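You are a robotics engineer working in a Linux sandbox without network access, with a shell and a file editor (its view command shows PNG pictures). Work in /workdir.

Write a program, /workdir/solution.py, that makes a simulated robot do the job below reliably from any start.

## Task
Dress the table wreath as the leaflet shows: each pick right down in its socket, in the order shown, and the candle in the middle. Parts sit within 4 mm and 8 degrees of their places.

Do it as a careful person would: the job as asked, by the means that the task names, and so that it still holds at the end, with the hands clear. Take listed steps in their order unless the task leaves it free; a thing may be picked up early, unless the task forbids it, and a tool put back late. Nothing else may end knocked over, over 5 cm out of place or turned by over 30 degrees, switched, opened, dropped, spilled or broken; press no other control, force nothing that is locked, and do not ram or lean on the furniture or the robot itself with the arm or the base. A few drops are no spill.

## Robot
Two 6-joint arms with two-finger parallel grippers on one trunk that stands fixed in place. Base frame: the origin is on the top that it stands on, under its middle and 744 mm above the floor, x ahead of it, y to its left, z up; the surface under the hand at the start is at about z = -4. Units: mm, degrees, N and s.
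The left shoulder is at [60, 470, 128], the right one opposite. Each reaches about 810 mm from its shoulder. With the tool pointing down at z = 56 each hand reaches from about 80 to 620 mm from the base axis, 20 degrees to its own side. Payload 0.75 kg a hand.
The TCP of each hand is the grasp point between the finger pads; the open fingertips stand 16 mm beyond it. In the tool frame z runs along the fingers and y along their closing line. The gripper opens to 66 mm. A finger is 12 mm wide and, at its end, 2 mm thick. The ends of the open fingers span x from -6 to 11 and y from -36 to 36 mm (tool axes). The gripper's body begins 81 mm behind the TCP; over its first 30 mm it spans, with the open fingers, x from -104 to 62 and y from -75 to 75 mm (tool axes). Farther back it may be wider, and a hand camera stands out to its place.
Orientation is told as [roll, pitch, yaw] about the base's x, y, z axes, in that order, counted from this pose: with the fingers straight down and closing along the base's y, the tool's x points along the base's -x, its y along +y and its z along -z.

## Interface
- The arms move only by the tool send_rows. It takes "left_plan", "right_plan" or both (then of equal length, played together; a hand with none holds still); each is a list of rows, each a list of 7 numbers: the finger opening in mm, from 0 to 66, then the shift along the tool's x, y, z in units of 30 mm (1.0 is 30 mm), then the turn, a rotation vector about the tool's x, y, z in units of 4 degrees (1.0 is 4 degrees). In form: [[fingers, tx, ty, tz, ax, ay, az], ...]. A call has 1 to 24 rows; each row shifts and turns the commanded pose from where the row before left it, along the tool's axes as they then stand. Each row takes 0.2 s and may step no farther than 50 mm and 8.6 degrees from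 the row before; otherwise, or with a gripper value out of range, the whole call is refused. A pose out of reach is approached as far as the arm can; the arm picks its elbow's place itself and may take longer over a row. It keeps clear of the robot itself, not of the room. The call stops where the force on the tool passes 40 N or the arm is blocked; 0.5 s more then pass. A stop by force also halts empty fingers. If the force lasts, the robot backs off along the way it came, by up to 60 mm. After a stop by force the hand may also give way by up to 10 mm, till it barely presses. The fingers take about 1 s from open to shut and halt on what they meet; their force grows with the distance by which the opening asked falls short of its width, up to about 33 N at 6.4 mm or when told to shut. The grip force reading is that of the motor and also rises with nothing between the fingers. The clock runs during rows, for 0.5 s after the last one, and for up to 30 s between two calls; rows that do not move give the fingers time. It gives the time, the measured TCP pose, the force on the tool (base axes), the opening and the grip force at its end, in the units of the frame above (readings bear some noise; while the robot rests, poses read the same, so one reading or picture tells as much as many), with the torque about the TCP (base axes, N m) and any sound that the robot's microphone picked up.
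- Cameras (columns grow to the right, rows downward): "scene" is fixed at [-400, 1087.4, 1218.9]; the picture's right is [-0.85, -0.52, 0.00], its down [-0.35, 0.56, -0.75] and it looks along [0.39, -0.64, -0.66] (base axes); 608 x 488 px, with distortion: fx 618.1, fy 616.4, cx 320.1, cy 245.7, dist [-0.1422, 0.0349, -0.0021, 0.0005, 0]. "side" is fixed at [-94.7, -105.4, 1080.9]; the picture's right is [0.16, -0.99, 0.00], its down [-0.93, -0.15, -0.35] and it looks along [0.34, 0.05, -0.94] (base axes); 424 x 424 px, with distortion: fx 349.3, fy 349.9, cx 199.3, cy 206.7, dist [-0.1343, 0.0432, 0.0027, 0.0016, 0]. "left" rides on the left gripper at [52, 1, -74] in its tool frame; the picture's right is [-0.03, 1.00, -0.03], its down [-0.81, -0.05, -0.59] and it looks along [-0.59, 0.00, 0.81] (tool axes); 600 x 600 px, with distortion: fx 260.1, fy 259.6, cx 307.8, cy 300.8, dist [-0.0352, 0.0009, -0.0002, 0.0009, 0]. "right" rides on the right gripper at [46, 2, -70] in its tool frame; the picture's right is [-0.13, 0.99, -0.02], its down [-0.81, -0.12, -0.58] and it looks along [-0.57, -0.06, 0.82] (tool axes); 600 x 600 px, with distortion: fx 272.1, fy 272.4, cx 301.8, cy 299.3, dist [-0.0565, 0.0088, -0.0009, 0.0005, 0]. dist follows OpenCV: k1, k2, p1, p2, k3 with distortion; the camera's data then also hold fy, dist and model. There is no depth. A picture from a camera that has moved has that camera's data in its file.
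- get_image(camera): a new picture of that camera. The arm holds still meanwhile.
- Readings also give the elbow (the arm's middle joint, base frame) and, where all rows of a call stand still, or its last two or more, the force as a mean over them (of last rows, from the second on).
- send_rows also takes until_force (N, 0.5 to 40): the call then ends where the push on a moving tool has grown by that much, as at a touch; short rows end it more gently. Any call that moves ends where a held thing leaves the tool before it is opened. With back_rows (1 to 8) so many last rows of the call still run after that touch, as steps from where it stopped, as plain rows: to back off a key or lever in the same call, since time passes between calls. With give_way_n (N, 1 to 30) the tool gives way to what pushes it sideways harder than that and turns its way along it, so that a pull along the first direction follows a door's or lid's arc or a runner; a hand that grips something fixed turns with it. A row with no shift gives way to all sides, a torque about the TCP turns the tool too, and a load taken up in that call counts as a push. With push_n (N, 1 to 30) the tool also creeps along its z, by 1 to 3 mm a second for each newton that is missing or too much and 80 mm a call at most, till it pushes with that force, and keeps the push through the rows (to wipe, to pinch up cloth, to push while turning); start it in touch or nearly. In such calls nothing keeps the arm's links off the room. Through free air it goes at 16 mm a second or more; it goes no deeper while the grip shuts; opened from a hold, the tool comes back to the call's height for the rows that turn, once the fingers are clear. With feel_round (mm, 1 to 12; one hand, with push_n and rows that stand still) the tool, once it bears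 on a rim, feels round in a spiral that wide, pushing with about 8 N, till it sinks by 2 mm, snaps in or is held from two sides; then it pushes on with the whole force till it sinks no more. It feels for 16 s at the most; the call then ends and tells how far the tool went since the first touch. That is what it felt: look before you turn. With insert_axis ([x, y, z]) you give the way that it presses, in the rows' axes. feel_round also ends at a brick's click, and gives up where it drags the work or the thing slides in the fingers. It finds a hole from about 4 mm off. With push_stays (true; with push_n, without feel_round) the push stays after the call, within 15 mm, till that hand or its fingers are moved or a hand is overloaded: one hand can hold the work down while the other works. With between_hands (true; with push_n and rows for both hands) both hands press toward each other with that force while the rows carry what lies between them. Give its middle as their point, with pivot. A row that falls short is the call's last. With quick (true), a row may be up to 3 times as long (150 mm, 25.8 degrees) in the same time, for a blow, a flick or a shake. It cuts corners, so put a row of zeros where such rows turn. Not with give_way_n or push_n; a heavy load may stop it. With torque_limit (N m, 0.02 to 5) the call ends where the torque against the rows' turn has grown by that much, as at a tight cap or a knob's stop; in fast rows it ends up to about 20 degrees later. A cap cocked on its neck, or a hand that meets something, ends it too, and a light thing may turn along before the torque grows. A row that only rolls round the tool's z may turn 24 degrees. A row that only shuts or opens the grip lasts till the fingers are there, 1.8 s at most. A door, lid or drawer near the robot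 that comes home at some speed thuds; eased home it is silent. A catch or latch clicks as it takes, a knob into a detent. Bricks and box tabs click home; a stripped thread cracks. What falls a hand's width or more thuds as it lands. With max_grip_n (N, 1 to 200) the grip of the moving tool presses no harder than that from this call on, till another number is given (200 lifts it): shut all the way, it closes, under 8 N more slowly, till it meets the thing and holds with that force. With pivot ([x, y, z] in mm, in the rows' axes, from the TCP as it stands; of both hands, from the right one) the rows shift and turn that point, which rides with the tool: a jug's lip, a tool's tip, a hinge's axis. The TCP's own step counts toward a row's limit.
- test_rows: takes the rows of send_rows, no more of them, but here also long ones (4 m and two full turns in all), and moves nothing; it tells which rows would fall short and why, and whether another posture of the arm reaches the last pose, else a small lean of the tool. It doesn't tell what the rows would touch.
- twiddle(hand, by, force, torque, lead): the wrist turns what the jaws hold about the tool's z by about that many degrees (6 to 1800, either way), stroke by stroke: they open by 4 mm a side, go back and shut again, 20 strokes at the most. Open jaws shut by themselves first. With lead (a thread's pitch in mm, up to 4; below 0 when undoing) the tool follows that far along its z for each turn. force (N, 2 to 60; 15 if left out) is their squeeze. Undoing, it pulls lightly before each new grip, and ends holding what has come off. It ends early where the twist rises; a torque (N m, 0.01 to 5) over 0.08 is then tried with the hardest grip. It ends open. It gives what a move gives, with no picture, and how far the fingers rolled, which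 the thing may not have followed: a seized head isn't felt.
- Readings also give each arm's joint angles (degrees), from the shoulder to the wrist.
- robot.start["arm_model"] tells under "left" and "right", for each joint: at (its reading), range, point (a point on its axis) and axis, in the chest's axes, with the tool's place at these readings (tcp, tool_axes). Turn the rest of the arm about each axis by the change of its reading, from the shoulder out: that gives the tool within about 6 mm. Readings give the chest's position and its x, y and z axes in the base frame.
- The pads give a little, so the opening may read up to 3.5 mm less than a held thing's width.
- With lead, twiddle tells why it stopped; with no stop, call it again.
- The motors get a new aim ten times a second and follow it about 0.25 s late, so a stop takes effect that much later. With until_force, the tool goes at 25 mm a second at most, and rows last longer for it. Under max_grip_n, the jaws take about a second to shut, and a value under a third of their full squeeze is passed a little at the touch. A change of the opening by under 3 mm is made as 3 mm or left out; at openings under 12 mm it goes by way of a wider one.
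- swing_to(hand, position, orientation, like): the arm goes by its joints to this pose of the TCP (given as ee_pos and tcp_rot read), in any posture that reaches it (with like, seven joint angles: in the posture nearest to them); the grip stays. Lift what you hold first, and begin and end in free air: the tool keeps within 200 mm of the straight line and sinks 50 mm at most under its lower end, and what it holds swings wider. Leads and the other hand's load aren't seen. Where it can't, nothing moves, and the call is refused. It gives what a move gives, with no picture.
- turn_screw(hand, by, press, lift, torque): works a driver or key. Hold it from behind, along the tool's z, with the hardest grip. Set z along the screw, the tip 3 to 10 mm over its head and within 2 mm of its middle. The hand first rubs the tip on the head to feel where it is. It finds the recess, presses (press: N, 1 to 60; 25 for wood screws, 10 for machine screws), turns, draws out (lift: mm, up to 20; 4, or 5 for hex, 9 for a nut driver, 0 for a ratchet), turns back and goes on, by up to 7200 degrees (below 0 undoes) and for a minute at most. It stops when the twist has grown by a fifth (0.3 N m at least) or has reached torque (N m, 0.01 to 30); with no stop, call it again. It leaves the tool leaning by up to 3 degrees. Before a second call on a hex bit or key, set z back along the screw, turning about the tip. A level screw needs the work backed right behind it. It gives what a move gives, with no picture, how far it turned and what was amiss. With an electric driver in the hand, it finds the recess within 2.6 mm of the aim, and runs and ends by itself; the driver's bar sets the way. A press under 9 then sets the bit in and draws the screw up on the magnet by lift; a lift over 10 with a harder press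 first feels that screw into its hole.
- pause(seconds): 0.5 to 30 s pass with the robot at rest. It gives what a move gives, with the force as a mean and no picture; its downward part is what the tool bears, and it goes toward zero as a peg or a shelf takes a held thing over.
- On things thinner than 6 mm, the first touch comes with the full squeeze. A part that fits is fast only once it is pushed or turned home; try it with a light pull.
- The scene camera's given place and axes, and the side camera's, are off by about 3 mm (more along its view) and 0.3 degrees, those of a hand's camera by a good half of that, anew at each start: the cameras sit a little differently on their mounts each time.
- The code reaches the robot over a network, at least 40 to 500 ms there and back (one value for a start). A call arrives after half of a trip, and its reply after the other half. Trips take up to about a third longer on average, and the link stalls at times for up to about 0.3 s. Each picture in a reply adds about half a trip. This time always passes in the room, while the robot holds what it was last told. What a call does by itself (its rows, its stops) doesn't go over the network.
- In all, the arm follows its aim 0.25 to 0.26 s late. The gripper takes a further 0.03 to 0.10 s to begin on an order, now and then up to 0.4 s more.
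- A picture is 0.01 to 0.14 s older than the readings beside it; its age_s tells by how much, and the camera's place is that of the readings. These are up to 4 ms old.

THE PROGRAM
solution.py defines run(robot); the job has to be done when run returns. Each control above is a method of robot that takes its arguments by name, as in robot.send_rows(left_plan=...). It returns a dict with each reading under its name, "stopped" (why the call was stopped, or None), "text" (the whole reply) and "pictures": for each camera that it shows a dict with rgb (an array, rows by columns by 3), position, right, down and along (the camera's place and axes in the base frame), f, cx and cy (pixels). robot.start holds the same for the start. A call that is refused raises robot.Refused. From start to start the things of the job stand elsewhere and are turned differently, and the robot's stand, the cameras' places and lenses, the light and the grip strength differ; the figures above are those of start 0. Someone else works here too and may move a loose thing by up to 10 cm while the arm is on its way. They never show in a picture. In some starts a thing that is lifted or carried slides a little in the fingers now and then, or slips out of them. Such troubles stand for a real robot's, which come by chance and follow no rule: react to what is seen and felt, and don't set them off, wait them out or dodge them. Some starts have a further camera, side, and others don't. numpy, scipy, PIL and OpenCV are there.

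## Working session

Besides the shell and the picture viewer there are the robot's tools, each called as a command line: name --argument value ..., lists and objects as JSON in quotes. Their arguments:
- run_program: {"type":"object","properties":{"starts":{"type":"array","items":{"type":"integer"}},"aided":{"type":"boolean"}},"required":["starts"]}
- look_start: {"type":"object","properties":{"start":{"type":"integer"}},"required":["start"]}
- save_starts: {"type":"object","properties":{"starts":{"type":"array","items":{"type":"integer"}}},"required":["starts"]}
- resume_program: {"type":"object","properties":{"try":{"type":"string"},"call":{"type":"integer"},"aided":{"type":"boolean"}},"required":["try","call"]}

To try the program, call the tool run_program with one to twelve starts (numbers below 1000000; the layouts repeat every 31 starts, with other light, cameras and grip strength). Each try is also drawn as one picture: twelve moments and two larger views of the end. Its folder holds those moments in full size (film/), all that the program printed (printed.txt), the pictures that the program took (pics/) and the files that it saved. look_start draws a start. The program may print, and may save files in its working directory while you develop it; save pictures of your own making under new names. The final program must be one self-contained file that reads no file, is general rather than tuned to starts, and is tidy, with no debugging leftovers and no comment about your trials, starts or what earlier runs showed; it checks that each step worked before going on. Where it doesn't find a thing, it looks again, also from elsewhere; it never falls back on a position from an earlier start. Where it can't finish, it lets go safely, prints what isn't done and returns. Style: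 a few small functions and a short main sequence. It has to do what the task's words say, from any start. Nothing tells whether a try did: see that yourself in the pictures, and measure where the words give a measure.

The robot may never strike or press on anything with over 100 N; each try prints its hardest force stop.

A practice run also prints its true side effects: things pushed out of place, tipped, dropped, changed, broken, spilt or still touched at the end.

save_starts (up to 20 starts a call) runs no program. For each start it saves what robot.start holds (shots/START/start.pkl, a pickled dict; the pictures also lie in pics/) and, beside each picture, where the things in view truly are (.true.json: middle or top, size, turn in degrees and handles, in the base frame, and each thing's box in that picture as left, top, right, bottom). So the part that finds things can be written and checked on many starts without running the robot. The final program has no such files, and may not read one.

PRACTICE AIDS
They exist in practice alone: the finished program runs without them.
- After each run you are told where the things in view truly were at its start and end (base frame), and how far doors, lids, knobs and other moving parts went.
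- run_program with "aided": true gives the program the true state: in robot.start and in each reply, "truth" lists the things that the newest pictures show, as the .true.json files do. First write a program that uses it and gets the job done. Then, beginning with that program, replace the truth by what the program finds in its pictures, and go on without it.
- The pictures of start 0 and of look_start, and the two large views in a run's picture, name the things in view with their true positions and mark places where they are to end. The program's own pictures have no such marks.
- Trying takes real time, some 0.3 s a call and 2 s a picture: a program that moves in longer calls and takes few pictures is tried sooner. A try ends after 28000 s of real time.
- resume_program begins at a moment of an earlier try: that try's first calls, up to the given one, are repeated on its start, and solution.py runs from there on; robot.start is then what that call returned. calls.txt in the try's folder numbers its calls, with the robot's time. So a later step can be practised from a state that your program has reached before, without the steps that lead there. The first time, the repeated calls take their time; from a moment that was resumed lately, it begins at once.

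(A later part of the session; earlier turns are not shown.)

```bash
cd /workdir && sed -n 880,1252p solution.py
```

```text
        tools = np.reshape(stages, (len(stages), -1, 4, 4))
        postures = arm.joints(tools)
        spare, swing = slack(postures).min(0), np.ptp(postures, axis=0).max(-1)
        cost = np.where((spare > 1) & (swing < 45), 4 * np.exp(-abs(spare) / 7) + swing / 20, NEVER)
        cost += 20 * np.exp(-length(postures[..., None, :] - arm.shunned).min(0) / 20).sum(-1)
        for q in postures:
            if (fine := cost < NEVER).any():
                gaps = self.gaps(arm, q[fine])
                cost[fine] += np.where(gaps.min(-1) > 0.5, 1.5 * np.exp(-abs(gaps) / 3).sum(-1), NEVER)
                cost[fine] += 40 * np.exp(-berth(q[fine]) / 4)
        return cost.reshape(np.shape(stages)[1:-2])

    def taking_cost(self, arm, tools):
        """The cost of coming to tool poses along the fingers and leaving them upward, or the other way round."""
        return self.cost(arm, [along_tool(tools, -back) for back in (0, 15, 35, 60)]
                         + [shifted(tools, up * UP) for up in (20, 50)])


def hold_point(part):
    return (62 if part.kind is CANDLE else part.kind.middle) * part.scale * UP


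def placing_grips(part):
    """Tool poses in a part's frame (styles x spins) that let the camera see its foot, and what each costs."""
    lean, back = grid([27, 33, 39, 46, 54, 62], [1, 6]).T[..., None]
    return along_tool(leaning(hold_point(part), SPINS, lean), -back[..., None]), abs(lean - 34) / 8 + back / 3


def any_grips(part):
    """Batches of tool poses in a part's frame that come at it from above at random, and what each costs."""
    heading, lean, spin, back = RANDOM.uniform(0, [360, 60, 360, 8], (300, 12, 4)).T
    grips = pose(part.frame[:3, :3].T @ turn("ZYZ", heading, 180 - lean, spin), hold_point(part))
    skew = abs(90 - angle_between(grips[..., :3, 1], UP))
    peg_in_way = (skew > (8 if part.kind is CANDLE else 50)) | (grips[..., 2, :3] @ [-0.55, 0, 0.83] > 0.92)
    return along_tool(grips, -back[..., None]), skew ** 2 / 100 + back / 2 + NEVER * peg_in_way


def leaving_poses(frames, grip, spins=SPINS):
    """Tool poses (frames x spins) that hold a part, with a grip, in each of its frames."""
    return frames[..., None, :, :] @ pose(turn("z", spins), [0, 0, 0]) @ grip


def release_frames(scene, places):
    return pose(np.eye(3), scene.wreath.seats[places] + np.where(np.equal(places, CUP), 3, 8)[..., None] * UP)


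def resting_frames(scene, part, count):
    """Ways to lay a part down on bare table, well away from everything."""
    spots = scene.bare[(abs(scene.bare[:, :2] - [290, 0]) < [190, 450]).all(-1)]
    room = np.minimum(scene.obstacles(but=part).query(spots + 20 * UP)[0], 90)
    spots = spots[RANDOM.choice(len(spots), count, p=room ** 8 / (room ** 8).sum())]
    tilts = part.kind.lying * RANDOM.choice([0.7, 0.85, 1, 1, 1, 1.15, 1.3], count)
    axes = turn("ZY", RANDOM.uniform(0, 360, count), tilts)[..., 2]
    parts = [part.about(spot, axis) for spot, axis in zip(spots, axes)]
    return np.array([shifted(laid.frame, (scene.table + 1 - laid.cloud()[:, 2].min()) * UP) for laid in parts])


def toppling(part, frames):
    """The cost of letting a part go in frames, other than those in which it stands or lies by itself."""
    tilt = angle_between(frames[..., :3, 2], UP)
    return np.minimum(tilt, abs(tilt - part.kind.lying)) / 2


def options(arms, scene, part, frames, grips, opening):
    """For each of the frames to leave a part in, the cheapest move that does so."""
    best = [Move(NEVER, None, part, None, opening, None, frame[None]) for frame in frames]
    room, (styles, fuss) = Room(scene, opening, but=part), grips(part)
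    for arm in arms:
        for style, costs in zip(styles, room.taking_cost(arm, part.frame @ styles) + fuss + (OPEN - opening) / 4):
            if costs.min() < max(move.cost for move in best):
                grip = style[costs.argmin()]
                for k, cost in enumerate(costs.min() + room.taking_cost(arm, leaving_poses(frames, grip)).min(-1)):
                    if cost < best[k].cost:
                        best[k] = best[k]._replace(cost=cost, arm=arm, grip=grip)
    return best


def price(move):
    return move.cost


def detours(arms, scene, part, goals):
    """Some moves that lay a part down so that a fresh grip takes it to one of its goals."""
    rests, moves = resting_frames(scene, part, 40), []
    for move in sorted((move for opening in part.openings()
                        for move in options(arms, scene, part, rests, any_grips, opening)), key=price):
        if move.cost < NEVER and len(moves) < 10:
            onward = min(map(price, options(arms, scene, part.at(move.rests[0]), goals, placing_grips, OPEN)))
            if onward < EASY / 2:
                moves.append(move._replace(cost=EASY + move.cost + onward + toppling(part, move.rests[0])))
    return moves


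def plan(arms, scene, kind):
    """The next move for a kind of part: to its place, or else to where it can be gripped afresh."""
    parts, places = scene.loose(kind), scene.empty(kind)
    if not parts:
        raise Trouble(f"no loose {kind.name} is seen")
    goals = release_frames(scene, places)
    table = [[min(pair, key=price) for pair in zip(*(options(arms, scene, part, goals, placing_grips, opening)
                                                     for opening in part.openings()))] for part in parts]
    costs = [list(map(price, row)) for row in table]
    moves = [table[i][j]._replace(place=places[j]) for i, j in zip(*linear_sum_assignment(costs))]
    for tries, part in enumerate(parts * 4):
        if min(map(price, moves)) > EASY * (1 + tries):
            moves += detours(arms, scene, part, goals)
    if min(map(price, moves)) >= NEVER:
        raise Trouble(f"there is no way to take a {kind.name} to its place")
    return min(moves, key=price)


def travel(arm, goal, scene):
    """Swing the arm to a posture, by a way that keeps it and what it holds clear of everything."""
    room = Room(scene, arm.opening)
    if arm.held:
        room.balls = np.vstack([room.balls, np.insert(arm.held.cloud(6), 3, 4, axis=1)])
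    wanted = min(room.gaps(arm, np.array([arm.q, goal])).min() - 2, 20)
    routes = []
    for attempt in range(120):
        raised = [arm.q, goal] - np.array([0, 8, 1, 0, 0, 0]) * min(attempt, 3)
        stops = raised + RANDOM.normal(size=(2, 6)) * np.clip(attempt - 3, 0, 40) / 2
        stops[:, 2] = np.minimum(stops[:, 2], 130)  # folded farther, the hand comes near the shoulder
        stops = [arm.q, *np.clip(stops, *JOINT_RANGE), goal] if attempt else [arm.q, goal]
        path = np.vstack([np.linspace(a, b, 2 + int(abs(b - a).max() / 2)) for a, b in zip(stops, stops[1:])])
        far = np.minimum(abs(path - arm.q).max(-1), abs(path - goal).max(-1))
        outreach = length(links(path)[1][:, :2]) - 20  # rows can't take the wrist over the shoulder
        gaps = np.minimum(room.gaps(arm, path).min(-1), outreach)
        routes.append(((gaps - np.minimum(wanted + far, 25)).min(), stops[1:]))
        if routes[-1][0] > 0:
            break
    spare, stops = max(routes, key=lambda route: route[0])
    if spare < -12:
        raise Trouble("the way is not clear")
    arm.sweep(*stops)


# ---------------------------------------------------------------- handling

def look(arm, scene):
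    return arm.look().classify(scene.table)


def side_look(arm, scene, part, direction):
    """A close picture of a part from well aside of a direction."""
    heading, lean, back = grid(SPINS, [0, 15, 30], [90, 130, 180]).T
    tools = along_tool(leaning(part.middle, heading, lean), -back[:, None])
    apart = angle_between((tools @ arm.eye())[:, :3, 3] - part.middle, direction)
    cost = Room(scene).cost(arm, [tools, shifted(tools, -20 * UP)])
    travel(arm, arm.joints(tools[np.argmin(cost + abs(apart - 50) / 5 + back / 40)]), scene)
    arm.grip(OPEN)
    return look(arm, scene)


def approach(scene, move):
    """Look closely at a part from two sides, ending just short of it. Returns the part as it is then seen."""
    arm, part, before = move.arm, move.part, along_tool(move.part.frame @ move.grip, -60)
    fallen = part.kind is CANDLE and part.axis[2] < 0.5
    aside = side_look(arm, scene, part, part.axis if fallen else (before @ arm.eye())[:3, 3] - part.middle)
    arm.grip(move.opening)
    travel(arm, arm.joints(before), scene)
    part, plain = recognise(part, [aside, look(arm, scene)], scene)
    if plain < 0.4:
        raise Trouble(f"the {part.kind.name} is not where it was")
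    return wick_up(part, aside) if fallen else part


def regrip(arm, scene, part, move):
    """The best tool pose for taking a part as it is now seen, near the one that was planned."""
    planned = move.part.frame @ move.grip
    tools = leaving_poses(part.frame, move.grip, FINE_SPINS)
    change = np.degrees(Rotation.from_matrix(tools[:, :3, :3] @ planned[:3, :3].T).magnitude())
    cost = Room(scene, move.opening, but=part).taking_cost(arm, tools) + change / 10
    return tools[cost.argmin()] if cost.min() < EASY + 2 * move.cost and change[cost.argmin()] < 35 else None


def take(scene, move):
    """Grip a part and lift it. Returns False if, seen closely, it lies so that the plan won't do."""
    arm, part = move.arm, approach(scene, move)
    scene.parts[scene.parts.index(move.part)] = part
    tool = regrip(arm, scene, part, move)
    if tool is None or scene.place_of(part) is not None:
        return False
    arm.run_in(tool, TCP, np.outer([-40, -22, -8, -2], tool[:3, 2]))
    seen = fit(part, [look(arm, scene)], scene, trust=(2, 3))[0]
    arm.step(TCP, tool[:3, 3] + seen.middle - part.middle)
    arm.grip(0, part.kind.squeeze)
    if arm.opening < EMPTY:
        raise Trouble(f"the {part.kind.name} was missed")
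    scene.parts.remove(part)
    held = seen.at(np.linalg.inv(arm.tool()) @ seen.frame)
    arm.held = held.about(held.middle * [1, 0, 1], held.axis)
    arm.glide(50 * UP)
    return True


def refine(view, scene, starts):
    """The best fit of the held part from these starts, in the tool frame, and how plain it is."""
    part, plain = max((fit(start, [view], scene, (4, 3, 2, 1.5, 1.2, 1.2), (1.5, 6)) for start in starts),
                      key=lambda result: (result[1] - 0.25).sum())
    return part.at(np.linalg.inv(view.tool) @ part.frame), plain.mean()


def measure(view, scene, held):
    """How a part now sits in the hand, where it may have swung or slid down, and how plain that is."""
    results = []
    for slide in (0, 9, 18):
        part = held.at(view.tool @ shifted(held.frame, -slide * held.axis))
        rough = fit(part, [view], scene, (8, 6, 4, 3), (3, 2))[0]
        axis, = likely_axes(rough, [view], unit(rough.axis + RANDOM.uniform(-0.44, 0.44, (1500, 3))), 1)
        results.append(refine(view, scene, [part, rough.about(rough.middle, axis)]))
    return max(results, key=lambda result: result[1] + 0.12 * (result is results[0]))


def has_slid(view, scene, doubt):
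    """Whether the held part has shifted in the hand, or is seen less plainly there than doubt allows."""
    held = view.arm.held
    now, plain = refine(view, scene, [held.at(view.tool @ held.frame)])
    return plain < doubt or length(now.middle - held.middle) > 2 or length(now.foot - held.foot) > 6


def inspect(arm, scene, toward):
    """Hold the part with bare table behind its foot, on the way to a posture, and measure it."""
    q = np.clip((arm.q + toward) / 2 + RANDOM.normal(size=(6000, 6)) * [25, 20, 25, 25, 25, 50], *JOINT_RANGE)
    tools = arm.tool(q)
    eye, foot = (tools @ arm.eye())[:, :3, 3], (tools @ arm.held.frame)[:, :3, 3]
    ray = unit(foot - eye)
    behind = foot + ray * (scene.table - foot[:, 2:]) / np.minimum(ray[:, 2:], -0.01)
    good = (cKDTree(scene.bare).query(behind)[0] < CELL) & (abs(foot[:, 2] - scene.table - 110) < 60) & (slack(q) > 3)
    good &= (foot[:, 0] > 110) & (ray[:, 2] < -0.6) & ((tools @ arm.held.frame)[:, 2, 2] > 0.5)
    if not good.any():
        raise Trouble("there is no bare table to hold the part over")
    q, room = q[good], Room(scene)
    sight = room.tree.query(np.linspace(foot[good], behind[good], 10))[0].min(0)
    score = np.minimum(sight, 55) + 3 * np.minimum(room.gaps(arm, q).min(-1), 25)
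    score -= length(q - toward) / 8 + length(q - arm.q) / 10 + room.cost(arm, [tools[good]])
    travel(arm, q[score.argmax()], scene)
    held, plain = measure(look(arm, scene), scene, arm.held)
    if plain < 0.25:
        raise Trouble(f"the {held.kind.name} is not seen in the hand")
    arm.held = held


def leaving_pose(arm, scene, frames):
    """The best tool pose for leaving the held part in one of these frames."""
    tools = leaving_poses(frames, np.linalg.inv(arm.held.frame), FINE_SPINS).reshape(-1, 4, 4)
    cost = Room(scene, np.mean(arm.held.openings())).taking_cost(arm, tools)
    cost += toppling(arm.held, tools @ arm.held.frame)
    if cost.min() >= NEVER:
        raise Trouble(f"the {arm.held.kind.name} sits badly in the hand")
    return tools[cost.argmin()]


def lower(arm, point, goal, depths):
    """Take a point on the hand down past a goal by these steps, until it is held up. Returns the depth reached."""
    for depth in depths:
        off = arm.step(point, goal - depth * UP, free=False)
        if off[2] > 2.5:
            arm.step(point, goal - depth * UP + off, free=False)  # stop pressing
            break
    return depth - off[2]


def insert(arm, scene, place):
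    """Put the foot of the held part into its socket or the cup. Where it lands on the rim, look and aim again."""
    low = 0  # how much lower than it looked the rim was felt to be
    for attempt, doubt in enumerate(np.linspace(0.3, 0.1, 8)):
        inspect(arm, scene, arm.joints(leaving_pose(arm, scene, release_frames(scene, [place]))))
        goal = release_frames(scene, [place])
        tool, depth = leaving_pose(arm, scene, goal), scene.wreath.mouths[place, 2] - goal[0, 2, 3]
        travel(arm, arm.joints(shifted(tool, (depth + 36) * UP)), scene)
        arm.run_in(tool, arm.held.foot, np.outer(depth + np.array([28, 22, 17]), UP))
        view = look(arm, scene)
        scene.wreath = follow(scene.wreath, view, 15)
        if has_slid(view, scene, doubt):
            continue
        mouth = scene.wreath.mouths[place]
        mouth = mouth + (mouth - view.eye) * low / (view.eye - mouth)[2] + 0.3 * attempt * level(137.0 * attempt)
        for height in (13, 9.5, 6.5, 4.5, 3.5, 2.5):
            if length(arm.step(arm.held.foot, mouth + height * UP)[:2]) < 0.5 and height < 5:
                break
        reached = lower(arm, arm.held.foot, mouth, np.linspace(0, depth, 8))
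        if reached > 8 and not has_slid(look(arm, scene), scene, doubt):
            return
        if reached < 5:
            low = np.clip(low + reached - 0.5, -4, 4)
        arm.glide((reached + 30) * UP)
    raise Trouble(f"the {arm.held.kind.name} does not go in")


def let_go(arm, scene, part):
    """Open the hand, draw it back and note where the part has come to rest. Returns it, and how plain that is."""
    arm.grip(np.mean(part.openings()))
    arm.glide(-55 * arm.tool()[:3, 2])
    seen, plain = fit(part, [look(arm, scene)], scene, trust=(2, 6))
    scene.parts.append(seen)
    return seen, plain.mean()


def lay_down(arm, scene, frames):
    """Leave the held part on the table, in one of these frames."""
    tool = leaving_pose(arm, scene, frames)
    travel(arm, arm.joints(shifted(tool, 45 * UP)), scene)
    arm.run_in(tool, TCP, np.outer([25, 12, 6], UP))
    lower(arm, TCP, tool[:3, 3], [-3, 0])
    let_go(arm, scene, arm.held.at(tool @ arm.held.frame))


def put_in(arm, scene, place):
    """Leave the held part in a socket or the cup, and check that it sits there."""
    insert(arm, scene, place)
    part, plain = let_go(arm, scene, arm.held.at(pose(np.eye(3), scene.wreath.seats[place])))
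    if plain < 0.3 or scene.place_of(part) != place:
        raise Trouble(f"the {part.kind.name} is not right down in its place")


# ---------------------------------------------------------------- the job

def park(arm, scene):
    if abs(arm.q - REST).max() > 5:
        travel(arm, REST, scene)


def withdraw(arm, scene):
    """Lay down what the hand still holds, open it and bring it clear."""
    if arm.held and arm.opening > EMPTY:
        with suppress(Trouble):
            arm.glide(25 * UP)
        lay_down(arm, scene, resting_frames(scene, arm.held, 40))
    elif arm.held or arm.tool()[2, 3] < scene.table + 120:
        arm.grip(arm.fingers or min(arm.opening + 12, OPEN))
        with suppress(Trouble):
            arm.glide(-30 * arm.tool()[:3, 2])
    park(arm, scene)


def dress(arms, scene):
    """Put the parts in their places, in the leaflet's order."""
    for _ in range(30):
        if not scene.missing():
            break
        move = plan(arms, scene, scene.missing()[0])
        for arm in arms:
            if arm is not move.arm:
                park(arm, scene)
        if not take(scene, move):
            continue
        if move.place is None:
            lay_down(move.arm, scene, move.rests)
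        else:
            put_in(move.arm, scene, move.place)


def run(robot):
    """Look and work in rounds, until a fresh look finds nothing missing. The last rounds only clear the hands."""
    arms, scene = [Arm(robot, name) for name in ("left", "right")], None
    undone = "the table could not be looked over"
    for rounds_left in range(24, 0, -1):
        try:
            for arm in arms:
                if scene:
                    withdraw(arm, scene)
                else:
                    arm.sweep(REST)
            scene = survey(arms, scene)
            undone = ", ".join(f"{len(scene.empty(kind))} x {kind.name}" for kind in scene.missing())
            if not undone or rounds_left < 4:
                break
            dress(arms, scene)
        except Trouble as trouble:
            print(f"Trouble: {trouble}.")
            for arm in arms:
                arm.shunned = np.vstack([arm.shunned, arm.q])
    print(f"Not done: {undone}." if undone else "Done: the wreath is dressed.")
```

run_program --starts '[318,319,320,321,322,323,324,325]'

```text
start 318: the program ran to its end; ended at 1440 s after 898 calls; force stops 0; side effects: none; picture: runs/030_start318/film.png
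truly, at the start (base frame, mm): straw wreath middle [252.0, -1.0, 20.0], turned -100.0 degrees; pumpkin pick middle [33.0, 295.0, 28.0], turned -65.0 degrees; pine cone pick middle [216.0, 206.0, 41.0], turned -83.0 degrees; gourd pick middle [186.0, -309.0, 34.0], turned 106.0 degrees; heather pick middle [386.0, -216.0, 22.0], turned -60.0 degrees; pumpkin pick middle [285.0, 298.0, 32.0], turned 96.0 degrees; pine cone pick middle [207.0, 289.0, 41.0], turned 147.0 degrees; gourd pick middle [2.0, -164.0, 30.0], turned -143.0 degrees; heather pick middle [408.0, 315.0, 6.0], turned 44.0 degrees; pumpkin pick middle [422.0, -337.0, 28.0], turned 159.0 degrees; pine cone pick middle [138.0, 198.0, 41.0], turned 55.0 degrees; gourd pick middle [264.0, -300.0, 34.0], turned 176.0 degrees; heather pick middle [257.0, -220.0, 48.0], turned -13.0 degrees; pillar candle middle [306.0, -475.0, 36.0], turned 157.0 degrees; leaflet middle [540.0, 11.0, 137.0], turned -87.0 degrees; pick holder middle [259.0, -259.0, 8.0], turned -84.0 degrees
truly, at the end (base frame, mm): straw wreath middle [252.0, -1.0, 20.0], turned -100.0 degrees; pumpkin pick middle [360.0, 38.0, 49.0], turned 56.0 degrees; pine cone pick middle [327.0, 87.0, 58.0], turned 55.0 degrees; gourd pick middle [339.0, -76.0, 51.0], turned -39.0 degrees; heather pick middle [213.0, 108.0, 64.0], turned -165.0 degrees; pumpkin pick middle [165.0, 74.0, 49.0], turned 115.0 degrees; pine cone pick middle [140.0, 18.0, 58.0], turned 172.0 degrees; gourd pick middle [144.0, -40.0, 51.0], turned 140.0 degrees; heather pick middle [178.0, -90.0, 64.0], turned -80.0 degrees; pumpkin pick middle [232.0, -114.0, 49.0], turned 58.0 degrees; pine cone pick middle [291.0, -109.0, 58.0], turned -156.0 degrees; gourd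 pick middle [273.0, 112.0, 51.0], turned 73.0 degrees; heather pick middle [365.0, -21.0, 64.0], turned -41.0 degrees; pillar candle middle [252.0, -1.0, 57.0], turned 179.0 degrees; pick holder middle [259.0, -259.0, 8.0], turned -84.0 degrees; pick holder middle [211.0, 249.0, 8.0], turned -84.0 degrees
Trouble: stopped in row 9 (left hand): the held thing left the tool; the commanded pose is now the measured one.
Done: the wreath is dressed.

start 319: the program ran to its end; ended at 1261 s after 800 calls; force stops 0; side effects: none; picture: runs/030_start319/film.png
truly, at the start (base frame, mm): straw wreath middle [322.0, -24.0, 16.0], turned -89.0 degrees; pumpkin pick middle [231.0, 423.0, 23.0], turned 3.0 degrees; pine cone pick middle [190.0, -309.0, 8.0], turned 126.0 degrees; gourd pick middle [401.0, 277.0, 28.0], turned 123.0 degrees; heather pick middle [497.0, -180.0, 4.0], turned 23.0 degrees; pumpkin pick middle [318.0, 217.0, 27.0], turned 3.0 degrees; pine cone pick middle [332.0, 290.0, 35.0], turned -42.0 degrees; gourd pick middle [580.0, -168.0, 25.0], turned -13.0 degrees; heather pick middle [383.0, 204.0, 40.0], turned 168.0 degrees; pumpkin pick middle [148.0, 170.0, 23.0], turned -48.0 degrees; pine cone pick middle [343.0, -287.0, 35.0], turned 19.0 degrees; gourd pick middle [152.0, -240.0, 25.0], turned -171.0 degrees; heather pick middle [339.0, -211.0, 40.0], turned -5.0 degrees; pillar candle middle [401.0, -383.0, 30.0], turned -111.0 degrees; pick holder middle [325.0, 254.0, 5.0], turned -101.0 degrees; pick holder middle [340.0, -250.0, 5.0], turned -85.0 degrees
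truly, at the end (base frame, mm): straw wreath middle [322.0, -24.0, 16.0], turned -89.0 degrees; pumpkin pick middle [409.0, 29.0, 42.0], turned 165.0 degrees; pine cone pick middle [374.0, -111.0, 50.0], turned 93.0 degrees; gourd pick middle [320.0, 79.0, 43.0], turned -99.0 degrees; heather pick middle [425.0, -21.0, 55.0], turned -138.0 degrees; pumpkin pick middle [232.0, 25.0, 42.0], turned -120.0 degrees; pine cone pick middle [372.0, 66.0, 50.0], turned -98.0 degrees; gourd pick middle [234.0, -77.0, 43.0], turned 37.0 degrees; heather pick middle [270.0, 63.0, 55.0], turned 17.0 degrees; pumpkin pick middle [324.0, -127.0, 42.0], turned -140.0 degrees; pine cone pick middle [219.0, -26.0, 50.0], turned 4.0 degrees; gourd pick middle [412.0, -73.0, 43.0], turned -63.0 degrees; heather pick middle [272.0, -112.0, 55.0], turned -134.0 degrees; pillar candle middle [322.0, -25.0, 48.0], turned -101.0 degrees; pick holder middle [324.0, 255.0, 5.0], turned -101.0 degrees; pick holder middle [340.0, -250.0, 5.0], turned -85.0 degrees
Done: the wreath is dressed.

start 320: the program ran to its end; ended at 1126 s after 809 calls; force stops 0; side effects: none; picture: runs/030_start320/film.png
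truly, at the start (base frame, mm): straw wreath middle [247.0, 49.0, 18.0], turned -89.0 degrees; pumpkin pick middle [174.0, -174.0, 29.0], turned -78.0 degrees; pine cone pick middle [19.0, -306.0, 10.0], turned 62.0 degrees; gourd pick middle [318.0, 238.0, 30.0], turned -87.0 degrees; heather pick middle [379.0, -256.0, 6.0], turned 157.0 degrees; pumpkin pick middle [301.0, -267.0, 29.0], turned -127.0 degrees; pine cone pick middle [232.0, -257.0, 37.0], turned -175.0 degrees; gourd pick middle [340.0, 308.0, 30.0], turned 119.0 degrees; heather pick middle [382.0, 215.0, 42.0], turned 172.0 degrees; pumpkin pick middle [406.0, 287.0, 29.0], turned -159.0 degrees; pine cone pick middle [274.0, 329.0, 37.0], turned -148.0 degrees; gourd pick middle [266.0, -443.0, 27.0], turned -94.0 degrees; heather pick middle [243.0, -181.0, 42.0], turned -4.0 degrees; pillar candle middle [103.0, 258.0, 32.0], turned -125.0 degrees; pick holder middle [329.0, 273.0, 7.0], turned -108.0 degrees; pick holder middle [237.0, -220.0, 7.0], turned -98.0 degrees
truly, at the end (base frame, mm): straw wreath middle [247.0, 49.0, 18.0], turned -89.0 degrees; pumpkin pick middle [248.0, -52.0, 44.0], turned -61.0 degrees; pine cone pick middle [298.0, -38.0, 52.0], turned 90.0 degrees; gourd pick middle [336.0, 0.0, 45.0], turned 159.0 degrees; heather pick middle [196.0, -41.0, 57.0], turned -113.0 degrees; pumpkin pick middle [157.0, 98.0, 44.0], turned 167.0 degrees; pine cone pick middle [146.0, 46.0, 52.0], turned 155.0 degrees; gourd pick middle [245.0, 151.0, 45.0], turned -91.0 degrees; heather pick middle [194.0, 136.0, 57.0], turned 9.0 degrees; pumpkin pick middle [334.0, 102.0, 44.0], turned -119.0 degrees; pine cone pick middle [295.0, 138.0, 52.0], turned 142.0 degrees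; gourd pick middle [159.0, -4.0, 45.0], turned 138.0 degrees; heather pick middle [349.0, 52.0, 57.0], turned 129.0 degrees; pillar candle middle [247.0, 49.0, 50.0], turned -79.0 degrees; pick holder middle [329.0, 274.0, 7.0], turned -108.0 degrees; pick holder middle [253.0, -210.0, 7.0], turned -48.0 degrees
Done: the wreath is dressed.

start 321: the program ran to its end; ended at 1197 s after 950 calls; force stops 0; side effects: none; picture: runs/030_start321/film.png
truly, at the start (base frame, mm): straw wreath middle [357.0, -28.0, 23.0], turned -79.0 degrees; pumpkin pick middle [79.0, -127.0, 31.0], turned 100.0 degrees; pine cone pick middle [93.0, -247.0, 14.0], turned 94.0 degrees; gourd pick middle [319.0, 199.0, 36.0], turned -93.0 degrees; heather pick middle [406.0, -250.0, 49.0], turned 23.0 degrees; pumpkin pick middle [324.0, -318.0, 35.0], turned 88.0 degrees; pine cone pick middle [398.0, -327.0, 43.0], turned -34.0 degrees; gourd pick middle [272.0, -453.0, 32.0], turned -20.0 degrees; heather pick middle [451.0, 179.0, 10.0], turned -33.0 degrees; pumpkin pick middle [323.0, 277.0, 35.0], turned -115.0 degrees; pine cone pick middle [535.0, 247.0, 14.0], turned 49.0 degrees; gourd pick middle [98.0, 91.0, 32.0], turned 159.0 degrees; heather pick middle [333.0, -237.0, 49.0], turned -17.0 degrees; pillar candle middle [322.0, 383.0, 38.0], turned 10.0 degrees; pick holder middle [321.0, 238.0, 12.0], turned -93.0 degrees; pick holder middle [329.0, -279.0, 12.0], turned -97.0 degrees
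truly, at the end (base frame, mm): straw wreath middle [357.0, -28.0, 23.0], turned -79.0 degrees; pumpkin pick middle [254.0, 7.0, 50.0], turned 117.0 degrees; pine cone pick middle [252.0, -49.0, 59.0], turned -166.0 degrees; gourd pick middle [335.0, 79.0, 52.0], turned -90.0 degrees; heather pick middle [286.0, 54.0, 65.0], turned -81.0 degrees; pumpkin pick middle [379.0, -134.0, 50.0], turned 10.0 degrees; pine cone pick middle [428.0, -110.0, 59.0], turned -121.0 degrees; gourd pick middle [276.0, -100.0, 52.0], turned -154.0 degrees; heather pick middle [463.0, -5.0, 65.0], turned -15.0 degrees; pumpkin pick middle [438.0, 44.0, 50.0], turned 104.0 degrees; pine cone pick middle [391.0, 75.0, 59.0], turned 79.0 degrees; gourd pick middle [460.0, -62.0, 52.0], turned 115.0 degrees; heather pick middle [323.0, -132.0, 65.0], turned 4.0 degrees; pillar candle middle [358.0, -27.0, 57.0], turned -167.0 degrees; pick holder middle [329.0, -278.0, 12.0], turned -97.0 degrees; pick holder middle [321.0, 238.0, 12.0], turned -93.0 degrees
Done: the wreath is dressed.

start 322: the program ran to its end; ended at 2140 s after 1538 calls; force stops 0; side effects: none; picture: runs/030_start322/film.png
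truly, at the start (base frame, mm): straw wreath middle [393.0, -50.0, 26.0], turned -93.0 degrees; pumpkin pick middle [199.0, 154.0, 35.0], turned -158.0 degrees; pine cone pick middle [185.0, -235.0, 17.0], turned 7.0 degrees; gourd pick middle [468.0, -378.0, 41.0], turned 166.0 degrees; heather pick middle [473.0, -289.0, 55.0], turned 5.0 degrees; pumpkin pick middle [388.0, -373.0, 39.0], turned 73.0 degrees; pine cone pick middle [377.0, 277.0, 48.0], turned 92.0 degrees; gourd pick middle [250.0, -320.0, 37.0], turned -96.0 degrees; heather pick middle [548.0, 179.0, 12.0], turned -36.0 degrees; pumpkin pick middle [397.0, 192.0, 39.0], turned 45.0 degrees; pine cone pick middle [456.0, 295.0, 48.0], turned 110.0 degrees; gourd pick middle [284.0, 182.0, 35.0], turned -91.0 degrees; heather pick middle [395.0, -284.0, 55.0], turned -14.0 degrees; pillar candle middle [368.0, -442.0, 42.0], turned -161.0 degrees; pick holder middle [390.0, -330.0, 14.0], turned -93.0 degrees; pick holder middle [387.0, 235.0, 14.0], turned -77.0 degrees
truly, at the end (base frame, mm): straw wreath middle [401.0, -41.0, 26.0], turned -88.0 degrees; pumpkin pick middle [296.0, 13.0, 56.0], turned -140.0 degrees; pine cone pick middle [463.0, -141.0, 66.0], turned 79.0 degrees; gourd pick middle [301.0, -105.0, 58.0], turned -138.0 degrees; heather pick middle [338.0, 61.0, 72.0], turned -84.0 degrees; pumpkin pick middle [406.0, -159.0, 56.0], turned 126.0 degrees; pine cone pick middle [457.0, 64.0, 66.0], turned 46.0 degrees; gourd pick middle [507.0, -96.0, 58.0], turned -142.0 degrees; heather pick middle [521.0, -37.0, 72.0], turned -140.0 degrees; pumpkin pick middle [502.0, 22.0, 56.0], turned -21.0 degrees; pine cone pick middle [282.0, -47.0, 66.0], turned 26.0 degrees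; gourd pick middle [397.0, 77.0, 58.0], turned -114.0 degrees; heather pick middle [346.0, -146.0, 72.0], turned -146.0 degrees; pillar candle middle [401.0, -42.0, 64.0], turned -72.0 degrees; pick holder middle [390.0, -330.0, 14.0], turned -93.0 degrees; pick holder middle [387.0, 235.0, 14.0], turned -77.0 degrees
Trouble: the pumpkin does not go in.
Trouble: the heather does not go in.
Trouble: the heather is not where it was.
Done: the wreath is dressed.

start 323: the program ran to its end; ended at 1575 s after 1032 calls; force stops 0; side effects: none; picture: runs/030_start323/film.png
truly, at the start (base frame, mm): straw wreath middle [271.0, 48.0, 17.0], turned -105.0 degrees; pumpkin pick middle [364.0, -369.0, 24.0], turned -66.0 degrees; pine cone pick middle [157.0, -215.0, 8.0], turned -37.0 degrees; gourd pick middle [308.0, -224.0, 30.0], turned 47.0 degrees; heather pick middle [486.0, -199.0, 4.0], turned -110.0 degrees; pumpkin pick middle [378.0, -228.0, 28.0], turned -40.0 degrees; pine cone pick middle [223.0, 356.0, 36.0], turned 113.0 degrees; gourd pick middle [240.0, -146.0, 30.0], turned 135.0 degrees; heather pick middle [376.0, 349.0, 4.0], turned -172.0 degrees; pumpkin pick middle [242.0, 282.0, 28.0], turned 128.0 degrees; pine cone pick middle [332.0, 444.0, 8.0], turned -108.0 degrees; gourd pick middle [173.0, 265.0, 30.0], turned -160.0 degrees; heather pick middle [313.0, -150.0, 42.0], turned -6.0 degrees; pillar candle middle [63.0, 291.0, 31.0], turned 31.0 degrees; pick holder middle [309.0, -187.0, 6.0], turned -93.0 degrees; pick holder middle [232.0, 319.0, 6.0], turned -76.0 degrees
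truly, at the end (base frame, mm): straw wreath middle [271.0, 48.0, 17.0], turned -105.0 degrees; pumpkin pick middle [245.0, -52.0, 43.0], turned -156.0 degrees; pine cone pick middle [298.0, -52.0, 51.0], turned 70.0 degrees; gourd pick middle [345.0, -25.0, 45.0], turned -81.0 degrees; heather pick middle [199.0, -26.0, 57.0], turned -150.0 degrees; pumpkin pick middle [196.0, 121.0, 43.0], turned -88.0 degrees; pine cone pick middle [343.0, 123.0, 51.0], turned 32.0 degrees; gourd pick middle [171.0, 21.0, 45.0], turned -109.0 degrees; heather pick middle [244.0, 149.0, 57.0], turned -23.0 degrees; pumpkin pick middle [371.0, 77.0, 43.0], turned -4.0 degrees; pine cone pick middle [170.0, 75.0, 51.0], turned -66.0 degrees; gourd pick middle [296.0, 150.0, 45.0], turned 3.0 degrees; heather pick middle [372.0, 22.0, 57.0], turned 38.0 degrees; pillar candle middle [270.0, 49.0, 50.0], turned 108.0 degrees; pick holder middle [232.0, 320.0, 6.0], turned -76.0 degrees; pick holder middle [308.0, -187.0, 6.0], turned -92.0 degrees
Trouble: a move was refused (it found no way there; nothing moved).
Trouble: a move was refused (it found no way there; nothing moved).
Done: the wreath is dressed.

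start 324: the program ran to its end; ended at 1397 s after 813 calls; force stops 0; side effects: none; picture: runs/030_start324/film.png
truly, at the start (base frame, mm): straw wreath middle [326.0, 1.0, 20.0], turned -80.0 degrees; pumpkin pick middle [264.0, 374.0, 29.0], turned -1.0 degrees; pine cone pick middle [142.0, -257.0, 12.0], turned -164.0 degrees; gourd pick middle [267.0, -294.0, 34.0], turned -116.0 degrees; heather pick middle [400.0, -220.0, 7.0], turned 4.0 degrees; pumpkin pick middle [353.0, 208.0, 33.0], turned -155.0 degrees; pine cone pick middle [367.0, 289.0, 41.0], turned 75.0 degrees; gourd pick middle [105.0, -66.0, 30.0], turned 101.0 degrees; heather pick middle [491.0, 215.0, 7.0], turned 3.0 degrees; pumpkin pick middle [364.0, -403.0, 29.0], turned -70.0 degrees; pine cone pick middle [443.0, 275.0, 41.0], turned 28.0 degrees; gourd pick middle [118.0, 173.0, 30.0], turned -73.0 degrees; heather pick middle [281.0, -215.0, 48.0], turned -19.0 degrees; pillar candle middle [222.0, -381.0, 36.0], turned -156.0 degrees; pick holder middle [273.0, -253.0, 9.0], turned -99.0 degrees; pick holder middle [360.0, 248.0, 9.0], turned -100.0 degrees
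truly, at the end (base frame, mm): straw wreath middle [326.0, 1.0, 20.0], turned -81.0 degrees; pumpkin pick middle [412.0, 73.0, 49.0], turned -158.0 degrees; pine cone pick middle [396.0, -86.0, 58.0], turned 94.0 degrees; gourd pick middle [431.0, -38.0, 51.0], turned -149.0 degrees; heather pick middle [285.0, -104.0, 64.0], turned 165.0 degrees; pumpkin pick middle [220.0, 41.0, 49.0], turned 39.0 degrees; pine cone pick middle [365.0, 107.0, 58.0], turned 29.0 degrees; gourd pick middle [308.0, 112.0, 51.0], turned -114.0 degrees; heather pick middle [437.0, 20.0, 64.0], turned 0.0 degrees; pumpkin pick middle [344.0, -111.0, 49.0], turned -174.0 degrees; pine cone pick middle [215.0, -17.0, 58.0], turned -129.0 degrees; gourd pick middle [238.0, -71.0, 51.0], turned 55.0 degrees; heather pick middle [253.0, 87.0, 64.0], turned -124.0 degrees; pillar candle middle [325.0, 1.0, 56.0], turned 88.0 degrees; pick holder middle [273.0, -253.0, 9.0], turned -99.0 degrees; pick holder middle [359.0, 249.0, 9.0], turned -100.0 degrees
Done: the wreath is dressed.

start 325: the program ran to its end; ended at 1032 s after 804 calls; force stops 0; side effects: none; picture: runs/030_start325/film.png
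truly, at the start (base frame, mm): straw wreath middle [324.0, 48.0, 26.0], turned -91.0 degrees; pumpkin pick middle [175.0, 332.0, 38.0], turned -8.0 degrees; pine cone pick middle [184.0, -227.0, 16.0], turned -115.0 degrees; gourd pick middle [277.0, 276.0, 40.0], turned -46.0 degrees; heather pick middle [552.0, -250.0, 12.0], turned -33.0 degrees; pumpkin pick middle [288.0, -184.0, 38.0], turned -163.0 degrees; pine cone pick middle [251.0, 357.0, 47.0], turned -152.0 degrees; gourd pick middle [367.0, -270.0, 40.0], turned 67.0 degrees; heather pick middle [458.0, 315.0, 12.0], turned 5.0 degrees; pumpkin pick middle [120.0, -322.0, 34.0], turned -20.0 degrees; pine cone pick middle [410.0, 450.0, 26.0], turned -176.0 degrees; gourd pick middle [201.0, 251.0, 40.0], turned 72.0 degrees; heather pick middle [370.0, -183.0, 54.0], turned -10.0 degrees; pillar candle middle [383.0, -345.0, 42.0], turned 132.0 degrees; pick holder middle [367.0, -228.0, 13.0], turned -90.0 degrees; pick holder middle [264.0, 317.0, 13.0], turned -72.0 degrees
truly, at the end (base frame, mm): straw wreath middle [324.0, 48.0, 26.0], turned -91.0 degrees; pumpkin pick middle [426.0, 105.0, 55.0], turned -175.0 degrees; pine cone pick middle [382.0, -55.0, 64.0], turned 79.0 degrees; gourd pick middle [425.0, -13.0, 57.0], turned -179.0 degrees; heather pick middle [440.0, 48.0, 71.0], turned 133.0 degrees; pumpkin pick middle [323.0, -70.0, 55.0], turned -144.0 degrees; pine cone pick middle [207.0, 50.0, 64.0], turned 30.0 degrees; gourd pick middle [222.0, -10.0, 57.0], turned 75.0 degrees; heather pick middle [269.0, 150.0, 71.0], turned 112.0 degrees; pumpkin pick middle [224.0, 108.0, 55.0], turned -173.0 degrees; pine cone pick middle [385.0, 147.0, 64.0], turned 49.0 degrees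; gourd pick middle [327.0, 165.0, 57.0], turned 56.0 degrees; heather pick middle [266.0, -52.0, 71.0], turned -103.0 degrees; pillar candle middle [323.0, 48.0, 63.0], turned -156.0 degrees; pick holder middle [264.0, 317.0, 13.0], turned -72.0 degrees; pick holder middle [367.0, -228.0, 13.0], turned -90.0 degrees
Done: the wreath is dressed.
```

View /workdir/runs/030_start320/film.png

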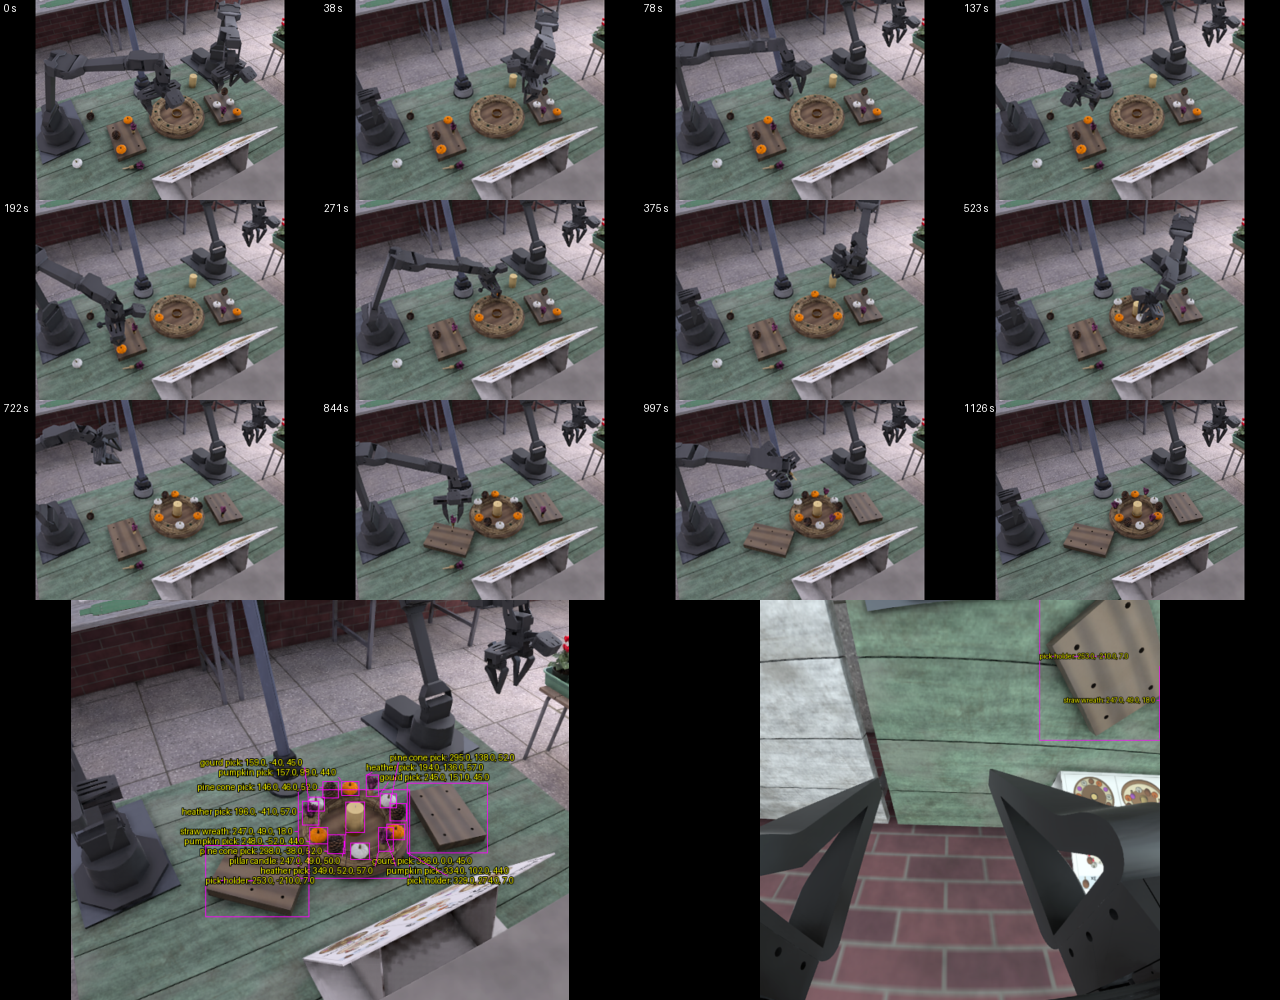

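```bash
cd /workdir && ls runs/030_start320 runs/030_start320/film; ls runs/030_start320/pics | wc -l; ls runs/030_start320/pics | head -20; cat dev/p.py; head -30 runs/030_start320/calls.txt; cat dev/build.sh
```

```text
runs/030_start320:
calls.txt
film
film.png
pics
printed.txt
solution.py

runs/030_start320/film:
00_0s.png
01_38s.png
02_78s.png
03_137s.png
04_192s.png
05_271s.png
06_375s.png
07_523s.png
08_722s.png
09_844s.png
10_997s.png
11_1126s.png
298
000_left.json
000_left.png
000_right.json
000_right.png
000_scene.json
000_scene.png
000_side.json
000_side.png
009_left.json
009_left.png
012_left.json
012_left.png
016_left.json
016_left.png
020_left.json
020_left.png
023_left.json
023_left.png
027_left.json
027_left.png
"""dev/p.py RUN:i,j ... raw pictures"""
exec(open('/workdir/dev/h.py').read())
ims=[];opt={a.split('=')[0]:int(a.split('=')[1]) for a in sys.argv[1:] if '=' in a}
for a in sys.argv[1:]:
    if '=' in a: continue
    d,ix=a.split(':');fs=[f for f in sorted(glob.glob(f'/workdir/runs/{d}/pics/*.png'),key=lambda f:int(os.path.basename(f).split('_')[0])) if '/000_' not in f]
    for i in ix.split(','):
        im=cv2.imread(fs[int(i)]);cv2.putText(im,f'{d} {i}',(3,590),0,0.8,(0,0,255),2);ims.append(im)
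mont(ims,'/workdir/dev/a.png',opt.get('size',450),opt.get('cols',3))
1 3.2 s send_rows
2 4.1 s swing_to
3 8.0 s send_rows
4 9.0 s swing_to
5 12.6 s send_rows
6 13.5 s swing_to
7 13.7 s get_image
8 16.6 s send_rows
9 17.4 s swing_to
10 17.6 s get_image
11 19.6 s send_rows
12 20.4 s swing_to
13 20.6 s get_image
14 23.8 s send_rows
15 24.7 s swing_to
16 24.9 s get_image
17 27.4 s send_rows
18 28.3 s swing_to
19 28.5 s get_image
20 30.7 s send_rows
21 31.5 s swing_to
22 31.7 s get_image
23 34.1 s send_rows
24 35.0 s swing_to
25 35.1 s get_image
26 38.1 s send_rows
27 39.0 s swing_to
28 39.2 s get_image
29 41.4 s send_rows
30 42.3 s swing_to
#!/bin/sh
cd /workdir
if [ "$1" = final ]; then cat dev/src/*.py | grep -v '#D$' > solution.py; else cat dev/src/*.py dev/recorder.py > solution.py; fi
python3 -c "import ast;ast.parse(open('/workdir/solution.py').read())" && wc -l solution.py
```

```bash
cd /workdir && awk '$2>715 && $2<860' runs/030_start320/calls.txt | awk '{printf "%s:%s:%s ", $1,$2,substr($4,1,4)}'; echo; ls runs/030_start320/pics/*.png | awk -F/ '{print $4}' | sort -n | awk '{printf "%d=%s ", NR-5, $1}'; echo; grep -c get_image runs/030_start320/calls.txt;  grep get_image runs/030_start320/calls.txt | awk '{printf "%d:%s ", NR-1, $2}'
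```

```text
514:721.6:send 515:726.3:send 516:727.1:swin 517:728.6:send 518:728.8:get_ 519:734.6:send 520:735.5:swin 521:735.6:get_ 522:737.1:swin 523:738.1:swin 524:739.1:swin 525:740.0:swin 526:741.0:swin 527:741.1:get_ 528:742.2:swin 529:744.5:send 530:747.0:send 531:750.9:send 532:754.9:send 533:755.8:swin 534:756.7:swin 535:757.6:swin 536:758.6:swin 537:759.5:swin 538:760.4:swin 539:761.3:swin 540:762.8:send 541:765.2:send 542:765.4:get_ 543:770.5:send 544:771.5:swin 545:773.0:send 546:773.1:get_ 547:777.3:send 548:778.2:swin 549:778.3:get_ 550:779.8:swin 551:780.8:swin 552:781.8:swin 553:782.8:swin 554:783.7:swin 555:784.0:get_ 556:785.1:swin 557:787.6:send 558:790.0:send 559:792.6:send 560:793.5:swin 561:793.7:get_ 562:799.2:send 563:800.1:swin 564:801.0:swin 565:801.9:swin 566:802.8:swin 567:803.7:swin 568:803.9:get_ 569:805.0:swin 570:805.9:swin 571:806.9:swin 572:807.8:swin 573:808.7:swin 574:809.6:swin 575:810.6:swin 576:811.5:swin 577:812.4:swin 578:813.2:swin 579:814.1:swin 580:815.0:swin 581:815.2:get_ 582:817.1:send 583:819.6:send 584:819.8:get_ 585:825.2:send 586:826.1:swin 587:827.5:send 588:827.7:get_ 589:831.1:send 590:831.9:swin 591:832.1:get_ 592:833.7:swin 593:834.7:swin 594:835.6:swin 595:836.6:swin 596:837.5:swin 597:837.8:get_ 598:838.9:swin 599:841.6:send 600:844.0:send 601:849.4:send 602:850.3:swin 603:850.5:get_ 604:855.2:send 605:856.0:swin 606:856.9:swin 607:857.9:swin 608:858.8:swin 609:859.7:swin 610:859.9:get_ 
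-4=000_left.png -3=000_right.png -2=000_scene.png -1=000_side.png 0=009_left.png 1=012_left.png 2=016_left.png 3=020_left.png 4=023_left.png 5=027_left.png 6=030_left.png 7=034_left.png 8=037_left.png 9=041_left.png 10=045_left.png 11=051_right.png 12=054_right.png 13=058_right.png 14=062_right.png 15=065_right.png 16=069_right.png 17=072_right.png 18=076_right.png 19=079_right.png 20=083_right.png 21=087_right.png 22=093_right.png 23=096_right.png 24=103_right.png 25=110_right.png 26=118_right.png 27=134_right.png 28=138_right.png 29=143_right.png 30=146_right.png 31=152_right.png 32=159_right.png 33=168_right.png 34=184_right.png 35=191_right.png 36=207_right.png 37=211_right.png 38=218_left.png 39=221_left.png 40=227_left.png 41=234_left.png 42=242_left.png 43=257_left.png 44=266_left.png 45=282_left.png 46=285_left.png 47=289_left.png 48=293_left.png 49=299_left.png 50=305_left.png 51=313_left.png 52=326_left.png 53=329_left.png 54=336_right.png 55=339_right.png 56=345_right.png 57=352_right.png 58=359_right.png 59=373_right.png 60=376_right.png 61=382_left.png 62=386_left.png 63=392_left.png 64=398_left.png 65=406_left.png 66=419_left.png 67=422_left.png 68=426_left.png 69=430_left.png 70=436_left.png 71=443_left.png 72=451_left.png 73=464_left.png 74=467_left.png 75=471_left.png 76=474_left.png 77=481_left.png 78=487_left.png 79=494_left.png 80=508_left.png 81=511_left.png 82=517_right.png 83=520_right.png 84=526_right.png 85=533_right.png 86=541_right.png 87=555_right.png 88=558_right.png 89=564_right.png 90=567_right.png 91=573_right.png 92=589_right.png 93=593_right.png 94=596_right.png 95=602_right.png 96=608_right.png 97=616_right.png 98=629_right.png 99=632_right.png 100=636_right.png 101=639_right.png 102=645_right.png 103=652_right.png 104=659_right.png 105=672_right.png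 106=675_right.png 107=681_left.png 108=685_left.png 109=691_left.png 110=698_left.png 111=705_left.png 112=718_left.png 113=721_left.png 114=728_right.png 115=731_right.png 116=737_right.png 117=743_right.png 118=750_right.png 119=763_right.png 120=770_right.png 121=783_right.png 122=786_right.png 123=793_left.png 124=796_left.png 125=799_left.png 126=802_left.png 127=805_left.png 128=809_left.png 129=812_left.png 130=815_left.png 131=818_left.png 132=821_left.png 133=824_left.png 134=830_right.png 135=833_right.png 136=836_right.png 137=839_right.png 138=842_right.png 139=845_right.png 140=848_right.png 141=852_right.png 142=855_right.png 143=858_right.png 144=861_right.png 
145
0:13.7 1:17.6 2:20.6 3:24.9 4:28.5 5:31.7 6:35.1 7:39.2 8:42.4 9:47.0 10:51.7 11:60.7 12:64.3 13:67.6 14:71.9 15:75.7 16:79.2 17:83.0 18:86.7 19:90.1 20:94.5 21:98.8 22:137.7 23:141.7 24:147.4 25:158.4 26:166.5 27:179.6 28:183.9 29:192.3 30:196.9 31:202.4 32:213.1 33:225.4 34:245.2 35:256.1 36:269.4 37:273.8 38:286.0 39:290.4 40:295.9 41:304.7 42:316.4 43:333.6 44:346.3 45:359.7 46:364.1 47:370.5 48:376.5 49:381.8 50:390.9 51:399.4 52:410.7 53:415.0 54:428.8 55:433.8 56:439.6 57:452.7 58:463.2 59:474.5 60:478.9 61:493.0 62:497.4 63:503.1 64:515.9 65:524.3 66:535.6 67:540.1 68:546.8 69:551.0 70:556.5 71:571.9 72:581.1 73:592.4 74:596.8 75:605.5 76:609.7 77:615.2 78:624.4 79:634.1 80:645.4 81:650.1 82:662.5 83:667.1 84:672.6 85:681.8 86:694.1 87:706.5 88:711.0 89:728.8 90:735.6 91:741.1 92:765.4 93:773.1 94:778.3 95:784.0 96:793.7 97:803.9 98:815.2 99:819.8 100:827.7 101:832.1 102:837.8 103:850.5 104:859.9 105:871.2 106:875.5 107:888.0 108:892.1 109:897.6 110:913.8 111:920.6 112:932.0 113:936.6 114:950.5 115:956.3 116:962.0 117:973.7 118:981.1 119:997.6 120:1004.9 121:1016.2 122:1020.8 123:1034.6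 124:1038.1 125:1041.1 126:1045.1 127:1048.9 128:1052.3 129:1055.8 130:1060.0 131:1063.2 132:1067.7 133:1072.1 134:1082.8 135:1086.6 136:1089.6 137:1094.0 138:1097.9 139:1101.3 140:1104.7 141:1108.9 142:1112.2 143:1116.4 144:1121.1 
```

```bash
cd /workdir && python3 dev/p.py 030_start320:88,89,90,91,92,93,94,95,96,100,101,102 size=400 cols=4
```

```text
(no output)
```

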